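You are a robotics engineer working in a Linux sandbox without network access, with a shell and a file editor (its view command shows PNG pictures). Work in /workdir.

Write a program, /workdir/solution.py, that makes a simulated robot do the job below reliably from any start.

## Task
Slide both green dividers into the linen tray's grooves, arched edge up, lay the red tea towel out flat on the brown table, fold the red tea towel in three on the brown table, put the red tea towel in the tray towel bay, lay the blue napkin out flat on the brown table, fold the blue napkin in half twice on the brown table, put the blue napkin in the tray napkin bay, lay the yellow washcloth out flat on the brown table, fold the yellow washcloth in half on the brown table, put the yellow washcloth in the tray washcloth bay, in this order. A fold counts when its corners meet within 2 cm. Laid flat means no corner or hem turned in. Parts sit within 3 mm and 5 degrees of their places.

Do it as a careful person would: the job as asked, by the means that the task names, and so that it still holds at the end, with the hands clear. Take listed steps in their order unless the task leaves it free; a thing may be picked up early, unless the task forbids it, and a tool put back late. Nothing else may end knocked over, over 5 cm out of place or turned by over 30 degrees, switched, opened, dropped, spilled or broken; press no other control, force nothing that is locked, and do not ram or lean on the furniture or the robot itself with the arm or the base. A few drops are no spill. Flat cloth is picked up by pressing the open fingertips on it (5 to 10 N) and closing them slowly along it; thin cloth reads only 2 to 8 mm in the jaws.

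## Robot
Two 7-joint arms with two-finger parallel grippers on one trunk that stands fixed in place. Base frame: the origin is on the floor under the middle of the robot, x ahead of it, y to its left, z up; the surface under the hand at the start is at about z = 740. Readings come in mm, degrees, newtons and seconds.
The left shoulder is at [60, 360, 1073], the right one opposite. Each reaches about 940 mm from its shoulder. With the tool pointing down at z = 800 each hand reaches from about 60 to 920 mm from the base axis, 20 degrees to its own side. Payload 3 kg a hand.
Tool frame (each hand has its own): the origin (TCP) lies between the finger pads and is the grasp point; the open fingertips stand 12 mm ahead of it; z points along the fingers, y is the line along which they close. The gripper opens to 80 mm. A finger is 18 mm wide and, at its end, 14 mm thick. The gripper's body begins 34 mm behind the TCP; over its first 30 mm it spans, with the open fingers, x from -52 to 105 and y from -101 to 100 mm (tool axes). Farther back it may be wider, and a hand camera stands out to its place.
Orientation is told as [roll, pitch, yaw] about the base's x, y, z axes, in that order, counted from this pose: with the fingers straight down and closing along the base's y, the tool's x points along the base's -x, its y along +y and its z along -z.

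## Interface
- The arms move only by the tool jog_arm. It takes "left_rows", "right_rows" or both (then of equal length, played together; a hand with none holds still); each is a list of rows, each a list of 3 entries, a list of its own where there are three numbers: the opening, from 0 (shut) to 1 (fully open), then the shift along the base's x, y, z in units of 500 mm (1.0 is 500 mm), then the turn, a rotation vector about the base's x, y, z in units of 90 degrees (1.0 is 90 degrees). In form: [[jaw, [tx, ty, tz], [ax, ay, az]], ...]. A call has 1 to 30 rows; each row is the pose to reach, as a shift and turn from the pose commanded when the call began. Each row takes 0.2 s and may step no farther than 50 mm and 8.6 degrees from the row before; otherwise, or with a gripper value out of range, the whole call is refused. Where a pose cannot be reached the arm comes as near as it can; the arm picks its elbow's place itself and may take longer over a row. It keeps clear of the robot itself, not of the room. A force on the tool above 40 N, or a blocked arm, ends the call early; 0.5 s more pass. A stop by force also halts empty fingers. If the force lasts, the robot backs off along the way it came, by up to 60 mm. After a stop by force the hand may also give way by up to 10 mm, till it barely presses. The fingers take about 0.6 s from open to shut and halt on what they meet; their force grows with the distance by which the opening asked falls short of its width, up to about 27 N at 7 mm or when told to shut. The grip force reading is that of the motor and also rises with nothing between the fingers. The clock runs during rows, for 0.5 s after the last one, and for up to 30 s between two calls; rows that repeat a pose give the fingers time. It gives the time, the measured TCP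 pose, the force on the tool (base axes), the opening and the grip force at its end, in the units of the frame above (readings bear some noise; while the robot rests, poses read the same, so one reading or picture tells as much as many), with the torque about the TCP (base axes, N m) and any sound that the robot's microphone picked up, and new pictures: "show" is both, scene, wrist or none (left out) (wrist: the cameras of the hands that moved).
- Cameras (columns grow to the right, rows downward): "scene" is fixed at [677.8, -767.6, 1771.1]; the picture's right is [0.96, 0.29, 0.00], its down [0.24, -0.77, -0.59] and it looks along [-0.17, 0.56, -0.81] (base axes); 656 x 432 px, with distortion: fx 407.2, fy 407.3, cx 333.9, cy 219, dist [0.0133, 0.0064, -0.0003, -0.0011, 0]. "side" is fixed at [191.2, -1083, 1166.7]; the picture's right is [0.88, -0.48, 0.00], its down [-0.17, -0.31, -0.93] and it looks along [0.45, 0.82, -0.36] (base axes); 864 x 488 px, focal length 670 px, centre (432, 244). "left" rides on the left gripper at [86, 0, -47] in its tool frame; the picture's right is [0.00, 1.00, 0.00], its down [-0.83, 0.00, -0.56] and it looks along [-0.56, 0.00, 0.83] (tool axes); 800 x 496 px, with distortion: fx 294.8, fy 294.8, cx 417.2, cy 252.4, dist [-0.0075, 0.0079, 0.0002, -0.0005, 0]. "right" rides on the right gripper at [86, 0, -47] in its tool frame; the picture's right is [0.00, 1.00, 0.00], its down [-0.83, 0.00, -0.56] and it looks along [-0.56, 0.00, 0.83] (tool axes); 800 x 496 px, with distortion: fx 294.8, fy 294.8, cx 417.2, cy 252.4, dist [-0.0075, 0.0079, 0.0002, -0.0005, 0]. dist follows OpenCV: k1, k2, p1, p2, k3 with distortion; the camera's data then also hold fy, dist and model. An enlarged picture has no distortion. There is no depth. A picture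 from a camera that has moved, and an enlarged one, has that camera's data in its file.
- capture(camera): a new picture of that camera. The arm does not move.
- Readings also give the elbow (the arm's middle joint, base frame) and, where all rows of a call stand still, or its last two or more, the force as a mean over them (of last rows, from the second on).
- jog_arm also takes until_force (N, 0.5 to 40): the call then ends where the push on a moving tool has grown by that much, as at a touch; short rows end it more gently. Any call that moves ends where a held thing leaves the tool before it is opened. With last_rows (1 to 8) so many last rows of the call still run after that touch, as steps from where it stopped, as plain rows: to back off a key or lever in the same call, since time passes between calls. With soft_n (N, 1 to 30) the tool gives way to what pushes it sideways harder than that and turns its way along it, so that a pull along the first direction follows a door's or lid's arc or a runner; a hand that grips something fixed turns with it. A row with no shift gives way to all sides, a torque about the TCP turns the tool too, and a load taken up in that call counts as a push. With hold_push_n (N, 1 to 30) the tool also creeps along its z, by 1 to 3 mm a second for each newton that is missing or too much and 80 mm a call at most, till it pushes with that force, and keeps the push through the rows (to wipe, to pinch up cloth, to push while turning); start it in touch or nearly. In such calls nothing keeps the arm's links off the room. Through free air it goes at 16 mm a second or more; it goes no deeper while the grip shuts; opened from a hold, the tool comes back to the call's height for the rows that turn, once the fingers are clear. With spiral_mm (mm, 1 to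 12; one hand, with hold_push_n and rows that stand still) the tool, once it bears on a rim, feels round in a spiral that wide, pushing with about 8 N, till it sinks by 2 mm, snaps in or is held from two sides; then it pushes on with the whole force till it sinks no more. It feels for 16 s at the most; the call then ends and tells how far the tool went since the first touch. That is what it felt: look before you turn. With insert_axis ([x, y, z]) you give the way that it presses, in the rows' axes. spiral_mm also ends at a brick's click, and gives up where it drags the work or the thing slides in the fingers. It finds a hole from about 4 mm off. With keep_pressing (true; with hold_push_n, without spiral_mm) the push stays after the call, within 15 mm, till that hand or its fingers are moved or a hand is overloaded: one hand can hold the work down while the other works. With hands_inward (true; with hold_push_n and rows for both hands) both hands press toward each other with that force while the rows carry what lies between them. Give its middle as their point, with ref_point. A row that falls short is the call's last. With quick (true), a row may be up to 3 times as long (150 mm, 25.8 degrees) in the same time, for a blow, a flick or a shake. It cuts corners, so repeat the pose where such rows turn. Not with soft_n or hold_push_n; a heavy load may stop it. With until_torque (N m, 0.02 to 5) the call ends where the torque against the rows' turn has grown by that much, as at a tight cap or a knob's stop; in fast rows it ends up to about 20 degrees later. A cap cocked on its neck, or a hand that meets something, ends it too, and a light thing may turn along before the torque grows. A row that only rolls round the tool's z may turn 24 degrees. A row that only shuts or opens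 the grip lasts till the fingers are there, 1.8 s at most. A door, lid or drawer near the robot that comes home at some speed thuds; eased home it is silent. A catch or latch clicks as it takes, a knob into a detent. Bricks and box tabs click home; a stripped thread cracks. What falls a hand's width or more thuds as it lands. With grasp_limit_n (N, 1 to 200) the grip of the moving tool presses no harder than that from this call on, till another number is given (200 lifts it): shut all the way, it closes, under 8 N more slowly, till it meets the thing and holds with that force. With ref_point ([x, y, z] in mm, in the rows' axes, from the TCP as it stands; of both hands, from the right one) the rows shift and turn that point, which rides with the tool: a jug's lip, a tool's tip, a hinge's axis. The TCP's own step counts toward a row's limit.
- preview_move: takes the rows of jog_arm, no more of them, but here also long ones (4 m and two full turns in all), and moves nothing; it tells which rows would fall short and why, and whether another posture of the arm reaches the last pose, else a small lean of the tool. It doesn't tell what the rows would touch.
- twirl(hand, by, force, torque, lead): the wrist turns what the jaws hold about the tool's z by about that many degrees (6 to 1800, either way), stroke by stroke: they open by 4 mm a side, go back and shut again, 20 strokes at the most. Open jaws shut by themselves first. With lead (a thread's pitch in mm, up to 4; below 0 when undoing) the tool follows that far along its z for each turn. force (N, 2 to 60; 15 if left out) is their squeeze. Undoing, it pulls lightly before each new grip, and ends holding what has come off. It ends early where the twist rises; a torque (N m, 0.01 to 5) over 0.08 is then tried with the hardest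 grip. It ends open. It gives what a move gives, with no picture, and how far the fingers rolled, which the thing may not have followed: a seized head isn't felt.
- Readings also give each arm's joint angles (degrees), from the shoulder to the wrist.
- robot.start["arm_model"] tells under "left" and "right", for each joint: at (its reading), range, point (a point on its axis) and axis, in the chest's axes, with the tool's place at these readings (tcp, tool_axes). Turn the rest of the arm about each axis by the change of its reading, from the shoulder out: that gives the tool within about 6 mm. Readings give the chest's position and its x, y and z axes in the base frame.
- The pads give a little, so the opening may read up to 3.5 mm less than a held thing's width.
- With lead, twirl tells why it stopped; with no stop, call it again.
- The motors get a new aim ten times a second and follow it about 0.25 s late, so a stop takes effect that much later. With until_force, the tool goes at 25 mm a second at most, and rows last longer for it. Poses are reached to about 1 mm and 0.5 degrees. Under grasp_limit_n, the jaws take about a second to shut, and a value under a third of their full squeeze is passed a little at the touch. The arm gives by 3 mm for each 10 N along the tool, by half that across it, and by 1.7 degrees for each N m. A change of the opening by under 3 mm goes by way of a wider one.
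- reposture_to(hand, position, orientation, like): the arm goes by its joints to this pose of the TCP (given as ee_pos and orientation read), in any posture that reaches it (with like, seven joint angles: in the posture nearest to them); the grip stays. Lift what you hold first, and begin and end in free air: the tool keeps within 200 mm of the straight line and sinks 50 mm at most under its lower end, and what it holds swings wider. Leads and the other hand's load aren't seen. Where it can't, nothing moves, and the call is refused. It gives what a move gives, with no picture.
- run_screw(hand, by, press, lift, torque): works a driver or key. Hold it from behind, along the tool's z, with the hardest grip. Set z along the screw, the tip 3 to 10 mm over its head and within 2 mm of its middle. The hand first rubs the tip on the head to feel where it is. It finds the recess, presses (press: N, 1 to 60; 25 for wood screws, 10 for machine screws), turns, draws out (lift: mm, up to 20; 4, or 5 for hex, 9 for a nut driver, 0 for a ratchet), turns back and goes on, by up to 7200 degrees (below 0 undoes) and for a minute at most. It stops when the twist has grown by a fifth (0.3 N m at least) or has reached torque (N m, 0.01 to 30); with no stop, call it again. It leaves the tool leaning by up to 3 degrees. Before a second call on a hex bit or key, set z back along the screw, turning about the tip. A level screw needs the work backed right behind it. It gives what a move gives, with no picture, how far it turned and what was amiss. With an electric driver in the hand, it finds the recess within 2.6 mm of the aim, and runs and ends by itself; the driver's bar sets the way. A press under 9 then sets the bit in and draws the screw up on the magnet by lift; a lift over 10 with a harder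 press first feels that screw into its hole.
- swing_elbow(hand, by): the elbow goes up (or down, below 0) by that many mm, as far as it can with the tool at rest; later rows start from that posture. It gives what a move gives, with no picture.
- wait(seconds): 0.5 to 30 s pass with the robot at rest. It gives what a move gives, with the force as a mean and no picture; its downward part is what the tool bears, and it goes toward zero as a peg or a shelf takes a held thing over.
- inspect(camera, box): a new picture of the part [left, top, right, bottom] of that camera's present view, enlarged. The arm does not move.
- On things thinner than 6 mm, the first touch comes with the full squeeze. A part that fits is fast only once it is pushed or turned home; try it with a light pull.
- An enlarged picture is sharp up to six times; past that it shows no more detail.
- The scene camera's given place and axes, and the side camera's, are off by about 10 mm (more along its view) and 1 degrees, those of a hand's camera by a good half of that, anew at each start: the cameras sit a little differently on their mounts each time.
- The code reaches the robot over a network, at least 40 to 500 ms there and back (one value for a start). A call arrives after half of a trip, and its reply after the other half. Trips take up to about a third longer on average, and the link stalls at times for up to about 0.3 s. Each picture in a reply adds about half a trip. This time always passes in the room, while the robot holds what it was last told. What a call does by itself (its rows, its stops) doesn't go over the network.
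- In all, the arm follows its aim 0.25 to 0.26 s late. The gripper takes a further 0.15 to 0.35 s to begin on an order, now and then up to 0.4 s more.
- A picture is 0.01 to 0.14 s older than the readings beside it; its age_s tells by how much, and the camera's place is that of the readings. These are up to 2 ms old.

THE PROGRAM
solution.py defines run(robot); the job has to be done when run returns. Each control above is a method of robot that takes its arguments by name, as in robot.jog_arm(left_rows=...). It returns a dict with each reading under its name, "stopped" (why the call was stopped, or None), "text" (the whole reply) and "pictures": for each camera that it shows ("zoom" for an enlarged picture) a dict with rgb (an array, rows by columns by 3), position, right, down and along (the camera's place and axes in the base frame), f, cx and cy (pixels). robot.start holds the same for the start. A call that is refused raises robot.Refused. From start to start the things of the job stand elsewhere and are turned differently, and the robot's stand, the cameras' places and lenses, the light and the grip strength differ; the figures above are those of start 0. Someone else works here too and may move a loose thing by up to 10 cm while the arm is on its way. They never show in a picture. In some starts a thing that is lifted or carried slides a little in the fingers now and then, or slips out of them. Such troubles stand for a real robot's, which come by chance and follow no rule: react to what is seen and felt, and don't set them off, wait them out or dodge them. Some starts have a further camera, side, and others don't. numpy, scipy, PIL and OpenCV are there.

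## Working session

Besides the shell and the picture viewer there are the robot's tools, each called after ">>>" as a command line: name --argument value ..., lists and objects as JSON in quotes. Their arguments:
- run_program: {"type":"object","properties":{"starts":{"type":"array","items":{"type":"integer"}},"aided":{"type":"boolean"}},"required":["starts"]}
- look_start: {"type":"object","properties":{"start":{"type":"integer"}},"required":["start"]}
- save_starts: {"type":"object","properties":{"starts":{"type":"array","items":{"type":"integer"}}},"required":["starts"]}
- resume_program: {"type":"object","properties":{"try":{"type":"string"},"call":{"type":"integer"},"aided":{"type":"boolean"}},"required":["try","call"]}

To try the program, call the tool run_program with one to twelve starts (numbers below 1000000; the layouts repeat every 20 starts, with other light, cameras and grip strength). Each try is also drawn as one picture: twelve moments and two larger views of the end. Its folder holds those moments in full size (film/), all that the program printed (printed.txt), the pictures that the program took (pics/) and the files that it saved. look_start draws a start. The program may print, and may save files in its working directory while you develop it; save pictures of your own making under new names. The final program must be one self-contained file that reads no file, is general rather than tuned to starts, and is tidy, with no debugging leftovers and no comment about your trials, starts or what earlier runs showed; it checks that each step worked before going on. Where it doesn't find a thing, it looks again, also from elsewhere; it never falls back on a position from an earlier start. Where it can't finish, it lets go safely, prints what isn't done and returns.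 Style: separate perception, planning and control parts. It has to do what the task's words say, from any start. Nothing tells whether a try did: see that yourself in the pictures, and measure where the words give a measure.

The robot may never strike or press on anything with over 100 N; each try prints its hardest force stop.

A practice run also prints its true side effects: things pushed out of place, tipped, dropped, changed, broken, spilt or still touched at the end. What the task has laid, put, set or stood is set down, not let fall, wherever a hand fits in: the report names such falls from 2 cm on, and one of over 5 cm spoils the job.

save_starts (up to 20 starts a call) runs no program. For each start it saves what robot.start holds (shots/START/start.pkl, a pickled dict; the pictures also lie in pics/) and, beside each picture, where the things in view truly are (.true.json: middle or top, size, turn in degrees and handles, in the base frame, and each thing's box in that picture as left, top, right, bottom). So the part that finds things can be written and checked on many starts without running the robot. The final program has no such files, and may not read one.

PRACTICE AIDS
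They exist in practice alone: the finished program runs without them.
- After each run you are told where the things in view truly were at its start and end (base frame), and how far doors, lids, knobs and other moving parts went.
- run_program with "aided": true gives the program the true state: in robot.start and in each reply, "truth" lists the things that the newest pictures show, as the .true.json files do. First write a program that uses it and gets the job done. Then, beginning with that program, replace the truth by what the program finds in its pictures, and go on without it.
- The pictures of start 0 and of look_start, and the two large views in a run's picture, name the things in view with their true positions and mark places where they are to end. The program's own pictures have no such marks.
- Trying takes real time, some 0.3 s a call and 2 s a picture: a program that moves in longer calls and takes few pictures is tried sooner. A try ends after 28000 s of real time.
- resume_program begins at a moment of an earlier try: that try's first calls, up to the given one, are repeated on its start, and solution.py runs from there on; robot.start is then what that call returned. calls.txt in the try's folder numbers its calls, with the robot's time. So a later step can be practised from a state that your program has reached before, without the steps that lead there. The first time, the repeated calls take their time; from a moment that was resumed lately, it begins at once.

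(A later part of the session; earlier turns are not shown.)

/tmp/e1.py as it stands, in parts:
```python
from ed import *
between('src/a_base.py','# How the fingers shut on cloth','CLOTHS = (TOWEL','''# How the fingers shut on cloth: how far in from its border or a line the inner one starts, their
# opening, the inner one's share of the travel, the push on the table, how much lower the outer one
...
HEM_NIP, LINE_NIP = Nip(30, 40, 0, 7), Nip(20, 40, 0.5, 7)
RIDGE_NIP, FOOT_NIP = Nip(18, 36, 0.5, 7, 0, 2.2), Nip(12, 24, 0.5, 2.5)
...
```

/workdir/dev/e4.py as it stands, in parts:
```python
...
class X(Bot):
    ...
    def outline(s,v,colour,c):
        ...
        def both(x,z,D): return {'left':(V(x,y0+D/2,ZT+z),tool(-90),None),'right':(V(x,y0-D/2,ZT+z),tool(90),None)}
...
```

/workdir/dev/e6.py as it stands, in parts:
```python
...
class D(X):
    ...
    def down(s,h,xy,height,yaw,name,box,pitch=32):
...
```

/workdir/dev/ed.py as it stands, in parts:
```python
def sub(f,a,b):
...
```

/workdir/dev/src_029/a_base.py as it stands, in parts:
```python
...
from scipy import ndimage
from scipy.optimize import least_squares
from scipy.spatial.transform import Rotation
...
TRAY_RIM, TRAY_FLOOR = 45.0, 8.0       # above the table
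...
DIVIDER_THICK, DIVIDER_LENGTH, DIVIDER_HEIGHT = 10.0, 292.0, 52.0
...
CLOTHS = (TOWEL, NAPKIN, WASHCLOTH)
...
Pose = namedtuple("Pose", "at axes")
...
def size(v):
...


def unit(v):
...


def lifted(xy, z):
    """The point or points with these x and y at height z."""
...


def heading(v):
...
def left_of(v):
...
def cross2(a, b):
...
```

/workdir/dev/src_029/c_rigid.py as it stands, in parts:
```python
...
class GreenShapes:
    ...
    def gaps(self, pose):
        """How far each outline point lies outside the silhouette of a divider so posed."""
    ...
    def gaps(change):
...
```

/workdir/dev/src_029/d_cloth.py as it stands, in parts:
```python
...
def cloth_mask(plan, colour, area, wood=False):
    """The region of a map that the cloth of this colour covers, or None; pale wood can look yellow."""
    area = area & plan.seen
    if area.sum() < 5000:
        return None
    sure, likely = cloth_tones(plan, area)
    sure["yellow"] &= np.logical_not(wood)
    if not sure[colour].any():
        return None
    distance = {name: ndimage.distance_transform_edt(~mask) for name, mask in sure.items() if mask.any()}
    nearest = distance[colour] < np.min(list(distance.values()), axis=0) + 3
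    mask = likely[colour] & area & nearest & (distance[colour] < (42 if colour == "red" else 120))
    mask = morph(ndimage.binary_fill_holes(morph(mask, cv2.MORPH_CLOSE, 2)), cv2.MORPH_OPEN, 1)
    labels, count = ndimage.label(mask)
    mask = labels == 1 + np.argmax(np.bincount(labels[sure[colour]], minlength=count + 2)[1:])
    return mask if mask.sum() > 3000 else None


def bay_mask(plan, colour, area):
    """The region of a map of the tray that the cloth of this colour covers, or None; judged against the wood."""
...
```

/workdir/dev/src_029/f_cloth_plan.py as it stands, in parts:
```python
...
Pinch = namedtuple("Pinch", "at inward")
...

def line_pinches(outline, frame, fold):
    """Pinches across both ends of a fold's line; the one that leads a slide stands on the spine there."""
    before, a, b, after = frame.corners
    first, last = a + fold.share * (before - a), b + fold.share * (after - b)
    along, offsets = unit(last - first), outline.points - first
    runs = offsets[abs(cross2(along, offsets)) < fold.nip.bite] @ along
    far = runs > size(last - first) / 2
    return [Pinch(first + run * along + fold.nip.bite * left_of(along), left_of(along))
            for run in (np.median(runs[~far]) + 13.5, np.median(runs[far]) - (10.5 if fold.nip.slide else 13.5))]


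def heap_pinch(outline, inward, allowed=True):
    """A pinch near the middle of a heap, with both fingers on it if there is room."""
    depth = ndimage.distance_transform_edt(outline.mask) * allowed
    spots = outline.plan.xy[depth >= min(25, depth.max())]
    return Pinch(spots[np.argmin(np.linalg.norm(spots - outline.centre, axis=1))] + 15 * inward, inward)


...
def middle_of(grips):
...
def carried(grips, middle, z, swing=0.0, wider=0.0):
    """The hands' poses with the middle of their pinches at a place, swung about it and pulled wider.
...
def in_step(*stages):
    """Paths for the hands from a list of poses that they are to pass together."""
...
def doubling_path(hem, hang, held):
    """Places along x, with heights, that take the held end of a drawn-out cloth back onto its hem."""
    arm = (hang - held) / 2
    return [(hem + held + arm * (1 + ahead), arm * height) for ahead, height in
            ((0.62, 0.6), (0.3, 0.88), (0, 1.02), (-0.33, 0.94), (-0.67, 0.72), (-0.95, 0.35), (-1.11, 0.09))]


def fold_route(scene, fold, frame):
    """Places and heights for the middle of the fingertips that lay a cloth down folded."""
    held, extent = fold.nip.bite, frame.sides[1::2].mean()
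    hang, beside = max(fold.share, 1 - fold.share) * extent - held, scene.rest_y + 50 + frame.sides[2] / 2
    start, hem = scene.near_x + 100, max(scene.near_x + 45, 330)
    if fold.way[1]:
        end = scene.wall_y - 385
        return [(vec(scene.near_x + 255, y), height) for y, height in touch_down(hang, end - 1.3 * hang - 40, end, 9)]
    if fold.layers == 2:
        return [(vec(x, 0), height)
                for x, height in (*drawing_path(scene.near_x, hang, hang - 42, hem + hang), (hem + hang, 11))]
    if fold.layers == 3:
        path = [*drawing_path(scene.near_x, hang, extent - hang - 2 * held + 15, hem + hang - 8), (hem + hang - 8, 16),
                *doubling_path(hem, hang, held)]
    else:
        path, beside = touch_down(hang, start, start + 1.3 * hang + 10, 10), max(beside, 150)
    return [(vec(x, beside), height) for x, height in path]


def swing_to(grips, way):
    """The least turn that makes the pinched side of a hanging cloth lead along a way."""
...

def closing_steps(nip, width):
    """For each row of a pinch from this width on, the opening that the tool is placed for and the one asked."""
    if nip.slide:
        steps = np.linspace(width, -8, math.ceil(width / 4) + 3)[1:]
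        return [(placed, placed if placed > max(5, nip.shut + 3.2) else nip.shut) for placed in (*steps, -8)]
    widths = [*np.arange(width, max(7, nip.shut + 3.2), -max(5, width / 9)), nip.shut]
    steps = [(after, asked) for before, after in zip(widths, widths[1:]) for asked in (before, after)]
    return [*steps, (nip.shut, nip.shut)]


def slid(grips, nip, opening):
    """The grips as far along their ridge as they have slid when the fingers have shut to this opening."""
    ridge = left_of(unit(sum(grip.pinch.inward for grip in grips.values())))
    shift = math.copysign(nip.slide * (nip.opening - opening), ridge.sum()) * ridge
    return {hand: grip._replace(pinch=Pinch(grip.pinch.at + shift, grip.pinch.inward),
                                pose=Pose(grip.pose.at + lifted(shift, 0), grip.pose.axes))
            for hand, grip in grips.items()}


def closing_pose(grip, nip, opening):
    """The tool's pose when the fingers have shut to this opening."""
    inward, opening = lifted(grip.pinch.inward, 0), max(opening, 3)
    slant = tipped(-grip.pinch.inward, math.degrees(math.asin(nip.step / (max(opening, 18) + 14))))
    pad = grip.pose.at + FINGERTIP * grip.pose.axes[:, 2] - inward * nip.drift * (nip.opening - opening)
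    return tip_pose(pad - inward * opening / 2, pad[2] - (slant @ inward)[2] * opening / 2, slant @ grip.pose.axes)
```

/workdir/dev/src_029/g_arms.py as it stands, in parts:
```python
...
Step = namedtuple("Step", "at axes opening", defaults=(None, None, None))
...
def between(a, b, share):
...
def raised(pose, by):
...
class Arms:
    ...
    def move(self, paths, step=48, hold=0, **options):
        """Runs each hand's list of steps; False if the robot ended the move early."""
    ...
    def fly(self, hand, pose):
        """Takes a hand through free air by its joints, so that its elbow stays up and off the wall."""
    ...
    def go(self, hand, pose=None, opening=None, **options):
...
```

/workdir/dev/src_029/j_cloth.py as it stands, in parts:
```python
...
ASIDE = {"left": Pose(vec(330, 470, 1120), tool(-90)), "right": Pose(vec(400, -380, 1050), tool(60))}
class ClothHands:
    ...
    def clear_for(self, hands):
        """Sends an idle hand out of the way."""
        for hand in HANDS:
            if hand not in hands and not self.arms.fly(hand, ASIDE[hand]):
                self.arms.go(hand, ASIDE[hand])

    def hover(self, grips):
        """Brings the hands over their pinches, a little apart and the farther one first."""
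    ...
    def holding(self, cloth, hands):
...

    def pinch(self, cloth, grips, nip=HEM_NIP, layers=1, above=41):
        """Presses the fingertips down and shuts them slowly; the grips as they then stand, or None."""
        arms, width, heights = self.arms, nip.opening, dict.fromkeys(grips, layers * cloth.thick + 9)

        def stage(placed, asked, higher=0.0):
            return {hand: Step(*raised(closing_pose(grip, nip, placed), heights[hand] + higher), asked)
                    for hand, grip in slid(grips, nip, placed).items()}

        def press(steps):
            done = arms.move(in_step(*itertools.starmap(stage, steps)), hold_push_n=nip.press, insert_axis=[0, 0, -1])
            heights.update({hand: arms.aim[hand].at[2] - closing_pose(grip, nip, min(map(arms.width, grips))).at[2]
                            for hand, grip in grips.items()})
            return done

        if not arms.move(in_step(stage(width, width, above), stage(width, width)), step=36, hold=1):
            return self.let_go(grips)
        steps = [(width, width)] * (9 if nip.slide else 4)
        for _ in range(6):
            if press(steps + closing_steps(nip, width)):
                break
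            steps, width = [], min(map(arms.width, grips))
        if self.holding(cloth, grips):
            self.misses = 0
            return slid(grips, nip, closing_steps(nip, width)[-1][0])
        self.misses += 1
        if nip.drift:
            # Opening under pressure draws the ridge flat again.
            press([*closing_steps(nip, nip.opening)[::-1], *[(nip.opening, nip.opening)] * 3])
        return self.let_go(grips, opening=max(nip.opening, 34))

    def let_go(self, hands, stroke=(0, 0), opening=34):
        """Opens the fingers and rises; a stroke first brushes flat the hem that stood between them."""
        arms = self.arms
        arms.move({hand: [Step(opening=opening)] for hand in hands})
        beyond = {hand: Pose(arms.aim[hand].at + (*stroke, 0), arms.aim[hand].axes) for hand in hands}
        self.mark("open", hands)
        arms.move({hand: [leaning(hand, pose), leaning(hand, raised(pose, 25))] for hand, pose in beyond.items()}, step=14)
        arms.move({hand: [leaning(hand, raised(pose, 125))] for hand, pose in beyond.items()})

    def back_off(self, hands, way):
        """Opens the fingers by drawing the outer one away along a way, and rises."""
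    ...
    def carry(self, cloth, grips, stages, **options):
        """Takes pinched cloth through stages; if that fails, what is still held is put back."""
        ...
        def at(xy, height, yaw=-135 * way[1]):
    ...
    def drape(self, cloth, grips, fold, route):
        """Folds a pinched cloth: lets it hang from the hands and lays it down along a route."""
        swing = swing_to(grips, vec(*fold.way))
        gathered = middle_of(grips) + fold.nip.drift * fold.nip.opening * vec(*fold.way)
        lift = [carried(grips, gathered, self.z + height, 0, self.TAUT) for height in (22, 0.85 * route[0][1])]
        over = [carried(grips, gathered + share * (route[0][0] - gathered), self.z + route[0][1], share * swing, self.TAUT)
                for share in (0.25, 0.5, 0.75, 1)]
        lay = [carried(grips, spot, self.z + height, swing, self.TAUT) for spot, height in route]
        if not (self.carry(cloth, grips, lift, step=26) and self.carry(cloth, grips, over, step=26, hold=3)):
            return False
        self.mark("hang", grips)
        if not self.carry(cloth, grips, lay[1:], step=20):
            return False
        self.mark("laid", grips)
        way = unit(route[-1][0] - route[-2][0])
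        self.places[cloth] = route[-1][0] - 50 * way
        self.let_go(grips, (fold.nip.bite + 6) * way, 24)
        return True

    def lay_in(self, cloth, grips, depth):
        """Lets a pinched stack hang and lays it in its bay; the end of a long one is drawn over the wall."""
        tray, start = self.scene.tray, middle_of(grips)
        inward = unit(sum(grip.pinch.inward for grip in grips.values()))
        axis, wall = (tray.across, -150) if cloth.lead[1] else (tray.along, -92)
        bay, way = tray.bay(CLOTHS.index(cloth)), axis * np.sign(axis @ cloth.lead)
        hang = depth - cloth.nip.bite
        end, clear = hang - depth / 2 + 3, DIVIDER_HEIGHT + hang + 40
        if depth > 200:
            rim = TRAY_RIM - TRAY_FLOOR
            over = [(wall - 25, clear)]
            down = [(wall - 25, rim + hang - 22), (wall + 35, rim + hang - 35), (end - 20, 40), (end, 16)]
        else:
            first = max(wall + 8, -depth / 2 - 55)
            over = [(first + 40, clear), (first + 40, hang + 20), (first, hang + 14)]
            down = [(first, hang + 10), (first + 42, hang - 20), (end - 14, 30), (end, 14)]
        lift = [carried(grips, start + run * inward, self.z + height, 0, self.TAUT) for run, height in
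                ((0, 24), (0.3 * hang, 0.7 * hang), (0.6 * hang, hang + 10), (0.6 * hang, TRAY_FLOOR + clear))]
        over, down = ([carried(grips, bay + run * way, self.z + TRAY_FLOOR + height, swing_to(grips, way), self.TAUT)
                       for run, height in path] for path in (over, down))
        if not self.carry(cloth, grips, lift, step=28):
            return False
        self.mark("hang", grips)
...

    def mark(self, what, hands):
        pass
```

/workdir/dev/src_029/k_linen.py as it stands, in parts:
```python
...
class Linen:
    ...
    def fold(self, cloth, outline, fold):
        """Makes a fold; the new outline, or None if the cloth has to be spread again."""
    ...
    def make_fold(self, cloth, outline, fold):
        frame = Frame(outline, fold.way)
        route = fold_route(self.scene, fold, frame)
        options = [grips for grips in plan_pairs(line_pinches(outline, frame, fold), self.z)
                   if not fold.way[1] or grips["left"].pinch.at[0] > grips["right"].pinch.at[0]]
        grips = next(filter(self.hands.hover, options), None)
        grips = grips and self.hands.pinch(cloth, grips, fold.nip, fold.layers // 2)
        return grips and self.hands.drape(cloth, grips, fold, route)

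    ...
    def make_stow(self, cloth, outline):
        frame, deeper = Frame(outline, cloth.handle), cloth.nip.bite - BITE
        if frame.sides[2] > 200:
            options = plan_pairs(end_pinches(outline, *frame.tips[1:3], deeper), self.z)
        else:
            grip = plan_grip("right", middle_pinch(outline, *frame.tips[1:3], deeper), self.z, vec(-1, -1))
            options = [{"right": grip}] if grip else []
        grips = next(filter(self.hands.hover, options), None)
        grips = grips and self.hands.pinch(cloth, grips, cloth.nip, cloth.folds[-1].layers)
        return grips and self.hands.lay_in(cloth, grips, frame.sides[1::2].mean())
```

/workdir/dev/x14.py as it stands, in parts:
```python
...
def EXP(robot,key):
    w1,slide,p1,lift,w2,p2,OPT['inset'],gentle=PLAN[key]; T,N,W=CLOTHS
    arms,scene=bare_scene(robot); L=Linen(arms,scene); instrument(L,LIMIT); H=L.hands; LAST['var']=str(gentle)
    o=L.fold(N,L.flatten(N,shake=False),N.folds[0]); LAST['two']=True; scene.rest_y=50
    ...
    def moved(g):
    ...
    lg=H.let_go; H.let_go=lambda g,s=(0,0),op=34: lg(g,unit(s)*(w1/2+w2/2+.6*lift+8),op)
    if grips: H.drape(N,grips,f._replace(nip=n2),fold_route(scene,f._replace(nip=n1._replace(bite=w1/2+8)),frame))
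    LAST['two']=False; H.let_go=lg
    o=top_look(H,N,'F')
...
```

```bash
cd /workdir; cat >> /tmp/e1.py <<'EOF'
F='src/f_cloth_plan.py'
between(F,'def line_pinches','def heap_pinch','''def line_pinches(outline, frame, fold):
    """Pinches across both ends of a fold's line; where it crosses an earlier fold, right on the spine."""
    before, a, b, after = frame.corners
    first, last = a + fold.share * (before - a), b + fold.share * (after - b)
    along, offsets = unit(last - first), outline.points - first
    runs = offsets[abs(cross2(along, offsets)) < fold.nip.bite] @ along
    far, insets = runs > size(last - first) / 2, (15, 10.5) if fold.draw else (13.5, 13.5)
    return [Pinch(first + run * along + fold.nip.bite * left_of(along), left_of(along))
            for run in (np.median(runs[~far]) + insets[0], np.median(runs[far]) - insets[1])]


''')
sub(F,"held, extent = fold.nip.bite, frame","held, extent = fold.nip.bite + 0.4 * fold.draw, frame")
sub(F,"(-0.95, 0.35), (-1.11, 0.09)","(-1, 0.36), (-1.18, 0.09)")
sub(F,'''    if nip.slide:
        steps = np.linspace(width, -8, math.ceil(width / 4) + 3)[1:]
        return [(placed, placed if placed > max(5, nip.shut + 3.2) else nip.shut) for placed in (*steps, -8)]
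''','')
between(F,'def slid(','def closing_pose','''def narrowed(grip, by):
    """The grip with its inner finger so much nearer to the ridge."""
    shift = -by * grip.pinch.inward
    return grip._replace(pinch=Pinch(grip.pinch.at + shift, grip.pinch.inward),
                         pose=Pose(grip.pose.at + lifted(shift, 0), grip.pose.axes))


''')
sub(F,'''def closing_steps(''','''def towing_leg(start, ahead, gate, way):
    """Places, heights and swings that tow a stack, its tail on the table, round to a gate and a way."""
    tow = 72
    tail, goal = start - tow * ahead, gate - tow * way
    curve = BPoly(np.array([[tail], [tail + 125 * ahead], [goal - 270 * way], [goal]]), (0, 1))
    return [(start, 22, 0), *((curve(share) + tow * unit(curve(share, 1)), 26 + 36 * share,
                               heading(curve(share, 1)) - heading(ahead)) for share in np.linspace(0.06, 1, 16))]


def stow_route(tray, cloth, grips, depth):
    """The legs that take a pinched stack into its bay, as places, heights and swings; and their last way.

    Held by both hands, it hangs flat and is set down. Held by one, a short one would hang in pleats
    and is towed; a long one is stiffer, and its end is drawn over the tray's wall.
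    """
    start, inward = middle_of(grips), unit(sum(grip.pinch.inward for grip in grips.values()))
    axis, wall = (tray.across, -150) if cloth.lead[1] else (tray.along, -92)
    bay, way = tray.bay(CLOTHS.index(cloth)), axis * np.sign(axis @ cloth.lead)
    hang, rim = depth - cloth.nip.bite, TRAY_RIM - TRAY_FLOOR
    end, clear = hang - depth / 2 + 3, DIVIDER_HEIGHT + hang + 40

    def in_bay(*path):
        return [(bay + run * way, TRAY_FLOOR + height, swing_to(grips, way)) for run, height in path]

    lift = [(start + run * inward, height, 0) for run, height in
            ((0, 24), (0.3 * hang, 0.7 * hang), (0.6 * hang, hang + 10), (0.6 * hang, TRAY_FLOOR + clear))]
    if len(grips) == 2:
        return [lift, in_bay((wall + 48, clear), (wall + 48, hang + 20), (wall + 8, hang + 14)),
                in_bay((wall + 8, hang + 10), (wall + 50, hang - 20), (end - 14, 30), (end, 14))], way
    if depth < 200:
        return [towing_leg(start, -inward, bay + (wall - 55) * way, way),
                in_bay((wall + 25, rim + 17), (wall + 95, 26), (end, 14))], way
    return [lift, in_bay((wall - 25, clear)),
            in_bay((wall - 25, rim + hang - 22), (wall + 35, rim + hang - 35), (end - 20, 40), (end, 16))], way


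def closing_steps(''')
sub('src/a_base.py','from scipy.optimize','from scipy.interpolate import BPoly\nfrom scipy.optimize')
J='src/j_cloth.py'
between(J,'    def pinch(','    def let_go','''    def pinch(self, cloth, grips, nip=HEM_NIP, layers=1, gaps=(50, 9)):
        """Presses the fingertips down, by way of two gaps, and shuts them slowly; True if they hold."""
        arms, width, heights = self.arms, nip.opening, dict.fromkeys(grips, layers * cloth.thick + gaps[1])

        def stage(placed, asked, higher=0.0):
            return {hand: Step(*raised(closing_pose(grip, nip, placed), heights[hand] + higher), asked)
                    for hand, grip in grips.items()}

        def press(steps):
            done = arms.move(in_step(*itertools.starmap(stage, steps)), hold_push_n=nip.press, insert_axis=[0, 0, -1])
            heights.update({hand: arms.aim[hand].at[2] - closing_pose(grip, nip, min(map(arms.width, grips))).at[2]
                            for hand, grip in grips.items()})
            return done

        if not arms.move(in_step(stage(width, width, gaps[0] - gaps[1]), stage(width, width)), step=36, hold=1):
            self.let_go(grips)
            return False
        steps = [(width, width)] * 4
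        for _ in range(6):
            if press(steps + closing_steps(nip, width)):
                break
            steps, width = [], min(map(arms.width, grips))
        if self.holding(cloth, grips):
            self.misses = 0
            return True
        self.misses += 1
        if nip.drift:
            # Opening under pressure draws the ridge flat again.
            press([*closing_steps(nip, nip.opening)[::-1], *[(nip.opening, nip.opening)] * 3])
        self.let_go(grips, opening=max(nip.opening, 34))
        return False

    def gather(self, cloth, grips, fold):
        """Pinches up the ridge for a fold; the grips as they then stand, or None.

        The fingers take only the upper of two layers. The lower one follows into a ridge that is
        drawn up, and a second pinch at the ridge's foot holds both.
        """
        if not self.pinch(cloth, grips, fold.nip, fold.layers // 2):
            return None
        if not fold.draw:
            return grips
        drawn = {hand: [raised(self.arms.aim[hand], fold.draw + 2)] for hand in grips}
        if not self.arms.move(drawn, step=8, hold=1):
            self.arms.move(drawn, step=8, hold=1)
        self.arms.move({hand: [Step(opening=FOOT_NIP.opening)] for hand in grips}, hold=1)
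        grips = {hand: narrowed(grip, fold.nip.bite - FOOT_NIP.bite) for hand, grip in grips.items()}
        return grips if self.pinch(cloth, grips, FOOT_NIP, fold.layers // 2, (4, 4)) else None

''')
sub(J,"(fold.nip.bite + 6) * way, 24)","(fold.nip.bite + fold.draw + 6) * way, 24)")
between(J,'    def lay_in(','    def mark(','''    def lay_in(self, cloth, grips, depth):
        """Takes a pinched stack of this depth into its bay and lets it go there."""
        legs, way = stow_route(self.scene.tray, cloth, grips, depth)
        for leg in legs:
            stages = [carried(grips, spot, self.z + height, swing, self.TAUT) for spot, height, swing in leg]
            if not self.carry(cloth, grips, stages, step=18 if leg is legs[-1] else 27, hold=1):
                return False
            self.mark("leg", grips)
        if cloth.nip.drift:
            self.let_go(grips, 22 * way, 22)
        else:
            self.back_off(grips, way)
        return True

''')
sub(J,'''            if hand not in hands and not self.arms.fly(hand, ASIDE[hand]):
                self.arms.go(hand, ASIDE[hand])
''','''            if hand not in hands and not self.arms.fly(hand, ASIDE[hand]):
                self.arms.go(hand, between(self.arms.aim[hand], ASIDE[hand], 0.3))
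                self.arms.fly(hand, ASIDE[hand])
''') if 0 else None
K='src/k_linen.py'
sub(K,"self.hands.pinch(cloth, grips, fold.nip, fold.layers // 2)","self.hands.gather(cloth, grips, fold)")
sub(K,'''        grips = grips and self.hands.pinch(cloth, grips, cloth.nip, cloth.folds[-1].layers)
        return grips and self.hands.lay_in(cloth, grips, frame.sides[1::2].mean())''','''        if grips and self.hands.pinch(cloth, grips, cloth.nip, cloth.folds[-1].layers):
            self.hands.lay_in(cloth, grips, frame.sides[1::2].mean())''')
sub(K,'''        return grips and self.hands.drape(cloth, grips, fold, route)''','''        if grips:
            self.hands.drape(cloth, grips, fold, route)''')
sub('src/d_cloth.py','''minlength=count + 2)[1:])
    return mask if mask.sum() > 3000 else None


def fit_line''','''minlength=count + 2)[1:])
    return mask if mask.sum() > 6000 else None


def fit_line''')
EOF
PYTHONPATH=dev python3 /tmp/e1.py; cat dev/build.sh; grep -h -B1 -A1 "Refused\|refused\|REFUSED" runs/02[5-9]*/log.txt | cut -c1-330 | head -60
```

```text
#!/bin/bash
# build.sh [experiment file]: dev build with logging
cd /workdir; cat src/*.py dev/keys.py dev/debug.py dev/dc.py dev/dbg2.py $@ > solution.py; python3 -m py_compile solution.py && python3 -m pyflakes solution.py 2>/dev/null | head -20
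   LOOK blue area 0.319 sides [148, 161, 304, 122] cut [ 0. 21. 21.  0.] bulge 45 at [448.4 154.7]
   REFUSED reposture_to it found no way there; nothing moved
[366] fly<clear_for t=1020.4 hand posi orie like  l:[330.2,469.6,1119.9][-0.1,-0.1,-89.9] F[-0.6 -0.3  0.2] w79.4 J[-23,-50,1,154,1,76,-113] E[-113,284,1341] r:[400.1,-380.2,1049.8][0.1,-0.1,60.2] F[ 0.2  0.3 -0.6] w43.6 J[-2,-36,-1,156,-1,60,-63] E[-63,-352,1378]
--
   LOOK blue area 0.402 sides [408, 193, 302, 67] cut [121.   0.   2.  43.] bulge 95 at [411.8 121.8]
   REFUSED reposture_to it found no way there; nothing moved
[103] fly<clear_for t=229.4 hand posi orie like  l:[330.2,470.4,1119.5][0.0,0.1,-90.0] F[ 0.6 -0.8  0.6] w80.1 J[-24,-50,1,154,1,76,-113] E[-113,282,1342] r:[399.9,-379.9,1050.0][-0.1,0.2,60.2] F[ 0.1 -0.1 -0.3] w79.8 J[-3,-36,-1,156,-1,60,-63] E[-61,-356,1376]
--
   LOOK blue area 0.389 sides [173, 144, 281, 185] cut [ 3.  3. 27.  4.] bulge 21 at [441.6 151.5]
   REFUSED reposture_to it found no way there; nothing moved
[196] fly<clear_for t=485.6 hand posi orie like  l:[330.5,470.4,1119.6][0.0,-0.1,-89.9] F[0.1 0.5 0.3] w80.0 J[-24,-50,1,154,1,76,-113] E[-112,283,1342] r:[400.1,-379.8,1050.0][0.1,0.0,60.0] F[0.  0.1 0.3] w43.9 J[-2,-36,-1,156,-1,60,-63] E[-60,-356,1373]
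--
[134] preview_move can_move<can_spread
   REFUSED reposture_to it found no way there; nothing moved
[135] fly<clear_for t=331.9 hand posi orie like  l:[330.3,470.2,1120.1][0.3,-0.1,-90.1] F[0.  0.2 0. ] w80.0 J[-24,-50,1,154,1,76,-113] E[-110,282,1341] r:[629.7,20.6,883.3][-0.1,-0.2,179.1] F[-0.1 -0.6  0.6] w23.8 J[32,36,2,95,-1,49,-145] E[274,-223,1279]
--
   LOOK blue area 0.314 sides [194, 187, 108, 217] cut [ 2.  8. 11. 58.] bulge 44 at [387.2 206.1]
   REFUSED reposture_to it found no way there; nothing moved
[232] fly<clear_for t=670.6 hand posi orie like  l:[329.8,470.3,1119.8][0.0,0.1,-90.0] F[-0.3 -0.7  0.4] w79.9 J[-23,-50,1,154,1,76,-113] E[-113,283,1339] r:[399.8,-379.9,1050.0][0.1,0.1,60.1] F[ 0.1 -0.4 -0.3] w43.8 J[-2,-36,-1,156,-1,60,-63] E[-63,-357,1377]
[233] fly<<genexpr> t=673.9 hand posi orie like  l:[329.9,469.8,1119.9][0.0,0.2,-89.9] F[-0.6 -0.3  0.3] w79.9 J[-23,-50,1,154,1,76,-113] E[-113,283,1339] r:[502.9,136.4,882.5][-0.1,-0.2,165.7] F[-0.3  1.  -0.1] w43.8 J[48,33,0,100,0,47,-118] E[223,-181,1292]
   REFUSED reposture_to it found no way there; nothing moved
[234] fly<clear_for t=677.3 hand posi orie like  l:[330.0,469.8,1119.9][0.0,0.2,-90.0] F[-0.2  0.   1.1] w79.9 J[-23,-50,1,154,1,76,-113] E[-113,283,1339] r:[399.8,-380.1,1049.9][0.0,-0.3,60.0] F[ 1.3  0.1 -0.3] w43.8 J[-2,-37,-1,156,0,60,-63] E[-61,-354,1376]
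--
[323] fly<<genexpr> t=825.5 hand posi orie like  l:[843.3,72.9,883.9][3.0,13.2,-169.8] F[ 0.9  0.  -0.2] w80.0 J[20,62,1,52,-7,53,-146] E[356,248,1148] r:[400.0,-380.2,1050.4][0.0,-0.1,60.1] F[0.2 0.3 0.5] w23.8 J[-2,-37,-1,156,-1,60,-63] E[-61,-358,1378]
   REFUSED reposture_to it found no way there; nothing moved
[324] fly<clear_for t=829.7 hand posi orie like  l:[329.7,470.6,1119.7][0.2,0.0,-90.0] F[-0.7 -0.5 -0.4] w80.0 J[-23,-50,1,154,1,76,-113] E[-113,284,1338] r:[399.9,-380.2,1050.5][0.0,-0.1,60.1] F[-0.3 -0.1 -0.4] w23.8 J[-2,-37,-1,156,-1,60,-63] E[-61,-358,1378]
[325] fly<<genexpr> t=833.8 hand posi orie like  l:[843.7,72.8,884.0][2.9,13.1,-169.5] F[ 0.3 -0.5 -0.7] w80.0 J[20,63,2,51,-8,54,-145] E[359,249,1146] r:[399.9,-380.2,1050.5][0.0,-0.1,60.1] F[ 0.3 -0.4 -0.4] w23.8 J[-2,-37,-1,156,-1,60,-63] E[-61,-358,1378]
   REFUSED reposture_to it found no way there; nothing moved
[326] fly<<genexpr> t=838.0 hand posi orie like  l:[593.3,29.7,882.9][0.0,0.1,-41.0] F[-0.8  0.2  0.2] w80.0 J[32,27,-1,110,0,43,-10] E[246,246,1317] r:[399.9,-380.2,1050.5][0.0,-0.1,60.1] F[-0.3  0.4 -0.4] w23.8 J[-2,-37,-1,156,-1,60,-63] E[-61,-358,1378]
--
   LOOK red area 0.335 sides [106, 344, 245, 203] cut [37. 77.  0.  0.] bulge 52 at [438.  191.5]
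   REFUSED reposture_to it found no way there; nothing moved
[232] fly<clear_for t=597.8 hand posi orie like  l:[330.2,470.3,1120.1][-0.1,-0.1,-89.9] F[-0.3 -0.4  0.2] w80.1 J[-23,-50,1,154,1,76,-113] E[-114,285,1342] r:[399.8,-379.9,1049.8][0.1,0.0,60.2] F[ 0.6 -0.5  0.4] w80.0 J[-3,-36,-1,156,0,60,-63] E[-61,-358,1376]
--
[249] fly<<genexpr> t=647.3 hand posi orie like  l:[820.5,23.1,882.5][4.3,12.9,-177.9] F[0.2 0.1 0.2] w79.8 J[25,61,-2,55,-1,51,-154] E[347,229,1154] r:[399.9,-379.8,1050.1][-0.1,0.0,60.0] F[-0.6  0.3 -0.1] w24.4 J[-2,-37,-1,156,-1,60,-63] E[-60,-359,1376]
   REFUSED reposture_to it found no way there; nothing moved
[250] fly<clear_for t=651.3 hand posi orie like  l:[329.7,470.3,1120.0][-0.1,0.0,-90.0] F[-0.1 -0.5  0. ] w79.8 J[-24,-50,1,154,1,76,-113] E[-114,281,1338] r:[400.0,-379.7,1050.1][-0.1,0.1,60.0] F[-0.4 -0.5  0.1] w24.4 J[-2,-37,-1,156,-1,60,-63] E[-60,-359,1376]
[251] fly<<genexpr> t=655.3 hand posi orie like  l:[821.3,22.5,883.5][4.3,12.9,-177.6] F[-1.1  0.2 -0.1] w79.8 J[25,61,-1,54,-2,51,-153] E[349,231,1154] r:[399.9,-379.9,1050.1][-0.1,0.0,60.0] F[ 1.   0.5 -0.3] w24.4 J[-2,-37,-1,156,-1,60,-63] E[-60,-359,1376]
   REFUSED reposture_to it found no way there; nothing moved
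   REFUSED reposture_to it found no way there; nothing moved
[252] fly<clear_for t=659.5 hand posi orie like  l:[329.9,470.1,1120.0][0.2,-0.1,-90.2] F[0.8 0.5 0.1] w79.8 J[-23,-50,1,154,1,76,-113] E[-116,288,1342] r:[400.1,-379.8,1050.0][-0.1,0.0,60.0] F[ 0.2  0.  -0.6] w24.4 J[-2,-37,-1,156,-1,60,-63] E[-60,-359,1376]
[253] fly<<genexpr> t=663.2 hand posi orie like  l:[329.9,470.1,1120.1][0.2,-0.1,-90.3] F[ 0.9 -0.2  0.3] w79.8 J[-23,-50,1,154,1,76,-113] E[-117,285,1342] r:[818.3,22.8,884.5][-1.5,19.5,-179.1] F[-0.4  0.5 -0.4] w24.4 J[27,63,2,52,-12,47,-147] E[342,-216,1142]
   REFUSED reposture_to it found no way there; nothing moved
[254] fly<clear_for t=667.1 hand posi orie like  l:[330.1,469.9,1120.1][0.2,-0.1,-90.3] F[-0.3 -0.3 -0.8] w79.8 J[-23,-50,1,154,1,76,-113] E[-117,285,1342] r:[399.2,-380.0,1050.2][0.0,-0.1,60.0] F[0.  0.2 0.2] w24.4 J[-2,-37,-2,156,-1,60,-62] E[-63,-357,1379]
--
   LOOK blue area 0.471 sides [263, 148, 281, 147] cut [ 6.  5. 26.  5.] bulge 26 at [452.4 178.1]
   REFUSED reposture_to it found no way there; nothing moved
[233] fly<clear_for t=670.8 hand posi orie like  l:[330.4,469.7,1120.0][0.1,-0.1,-90.0] F[ 0.5 -0.2  0.1] w79.6 J[-23,-50,1,154,1,76,-113] E[-111,285,1341] r:[400.0,-379.7,1050.0][0.1,-0.1,60.2] F[-0.3  0.   0.4] w44.3 J[-2,-36,-1,156,-1,60,-63] E[-61,-360,1375]
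--
   LOOK red area 0.531 sides [231, 198, 396, 228] cut [ 0. 29.  6. 12.] bulge 37 at [539.8 241.7]
   REFUSED reposture_to it found no way there; nothing moved
[221] fly<clear_for t=443.4 hand posi orie like  l:[330.1,470.5,1119.4][0.1,0.0,-89.8] F[-0.3  0.9  0. ] w79.8 J[-24,-50,1,154,1,76,-113] E[-113,283,1338] r:[400.1,-379.4,1049.6][0.0,0.0,60.0] F[0.2 0.8 0.3] w23.5 J[-3,-36,0,156,0,60,-63] E[-64,-357,1376]
--
   LOOK blue area 0.334 sides [321, 146, 345, 85] cut [ 0. 48. 14. 14.] bulge 35 at [437.9 121.4]
   REFUSED reposture_to it found no way there; nothing moved
[42] fly<clear_for t=115.0 hand posi orie like  l:[329.7,469.9,1119.9][-0.1,0.1,-89.9] F[-0.4  0.1  0.1] w79.8 J[-24,-50,1,154,1,76,-113] E[-114,283,1341] r:[399.7,-380.1,1050.3][-0.1,0.0,59.8] F[-0.4 -0.2  0.4] w79.9 J[-2,-37,-1,156,-1,60,-63] E[-62,-358,1379]
--
   LOOK blue area 0.425 sides [197, 412, 77, 340] cut [125.  43.  11.  21.] bulge 99 at [414.7 108.1]
   REFUSED reposture_to it found no way there; nothing moved
[42] fly<clear_for t=139.1 hand posi orie like  l:[330.1,470.0,1119.6][0.1,-0.1,-90.0] F[0.1 0.4 0. ] w79.5 J[-23,-50,1,154,1,76,-113] E[-115,286,1336] r:[399.8,-380.4,1050.1][-0.1,0.0,60.0] F[-0.1  0.   0.4] w80.2 J[-2,-37,-1,156,-1,60,-63] E[-62,-355,1376]
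```

```bash
cd /workdir; cat dev/debug.py | head -70; cat dev/ev.py; grep -n "^ *8[0-3] \|^8[0-3]" runs/029_start15/log.txt | cut -c1-400
```

```text
# ---- dev harness
import pickle, sys, traceback, os
np.set_printoptions(precision=1,suppress=True,linewidth=200)
_LOG=[]
def log(*a):
    if not _LOG: _LOG.append(open('log.txt','w'))
    print(*a,file=_LOG[0],flush=True)
class Spy:
    def __init__(s,r): s.r=r; s.start=r.start; s.Refused=r.Refused; s.n=0; s.T={}
    def __getattr__(s,name):
        def f(**kw):
            try: r=getattr(s.r,name)(**kw); s.n+=1
            except s.Refused as e: log('   REFUSED',name,str(e)[:200]); raise
            for t in r.get('truth') or []: s.T[t['name']]=t
            who=[]; fr=sys._getframe(1)
            while fr and len(who)<2:
                c=fr.f_code.co_name
                if c not in ('move','go','rise','view','picture','view_from','f','<listcomp>','<dictcomp>') and not c.startswith('_'): who.append(c)
                fr=fr.f_back
            if 'left_ee_pos' in r:
                hs=[h for h in HANDS if h+'_rows' in kw] or HANDS
                log(f"[{s.n}] {'<'.join(who)} t={r['t']:.1f}",*[k[:4] for k in kw if 'rows' not in k],('STOP '+r['stopped'][8:100]) if r['stopped'] else '',*[f"{h[0]}:{r[h+'_ee_pos']}{r[h+'_orientation']} F{np.array(r[h+'_contact_force'])} w{r[h+'_gripper_width']} g{r[h+'_finger_force']} J{[round(a) for a in r[h+'_joint angles']]} E{[round(a) for a in r[h+'_elbow']]}".replace(', ',',') for h in hs],*[(k+str(r[k]))[:150] for k in r if 'reach' in k or 'sound' in k or 'short' in k])
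            else: log(f"[{s.n}] {name} {'<'.join(who)}")
            return r
        return f
def which(robot):
    return min(KEYS,key=lambda k:size(vec(*KEYS[k])-robot.start['right_ee_pos'][:2]))
def wrap(owner,name,after):
    g=owner[name] if isinstance(owner,dict) else getattr(owner,name)
    def _w(*a,**k):
        r=g(*a,**k); after(r,*a,**k); return r
    if isinstance(owner,dict): owner[name]=_w
    else: setattr(owner,name,_w)
SPY=[]
def dump(name,x): pickle.dump(x,open(f'{name}{SPY[0].n:03d}.pkl','wb'))
def _fd(r,views,z):
    for p in r: log('    DIV',p.at,'yaw %.1f'%((heading(p.axes[:,1]))%180-90),'arch',p.axes[:,2]*57.3)
wrap(globals(),'find_dividers',_fd)
wrap(globals(),'fit_tray',lambda r,*a: log('    TRAY',r and (r.middle,round(r.angle,2))))
_run=run
def run(robot):
    s=Spy(robot); SPY.append(s)
    try: EXP(s,which(robot)) if 'EXP' in globals() else _run(s)
    except Exception: log(traceback.format_exc()); print(traceback.format_exc()[-300:])
import sys,re
r=sys.argv[1]
for s in sys.argv[2:]:
    out=[];t=0; txt=open(f'/workdir/runs/{r}_start{s}/log.txt').read()
    for l in txt[txt.find('\nscene'):].split('\n'):
        l=l.strip()
        if l.startswith('LOOK'):
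            m=re.match(r'LOOK (\w)\w+ area (\S+)',l); out.append(f'{m[1]}{float(m[2])*100:.0f}')
        elif l.startswith('PINCH'):
            w=l.split(); out.append({'make_fold':'F','make_stow':'G','spread':'S','trail':'T','shift':'sh'}.get(w[1],w[1])+('X' if w[2]=='False' else '')+(''.join(w[3:]) if w[2]=='False' or 'make' in w[1] else ''))
        elif 'REFUSED' in l: out.append('ref')
        elif 'STOP' in l and 'changed by' not in l: out.append('!'+l.split()[0]+('force' if 'limit' in l else '' if 'left the' in l else 'block' if 'blocked' in l else '?'))
        elif l.startswith('NOTE') and not re.match(r'NOTE (mid|drape|lay_in|BAY \w+ None)',l): out.append('{'+(l[5:] if l[5:7]=='T ' else re.sub(r'\[.*','',l[5:])).replace('True','Y').replace('False','N').replace('yellow ','').replace('blue ','').replace('red ','')+'}')
        elif 'Unfinished:' in l or 'Error' in l: out.append('<'+l[-40:].replace('Unfinished: ','')+'>')
        m=re.search(r' t=([\d.]+)',l)
        if m: t=m[1]
    print(s+':',' '.join(out),'t='+t)
```

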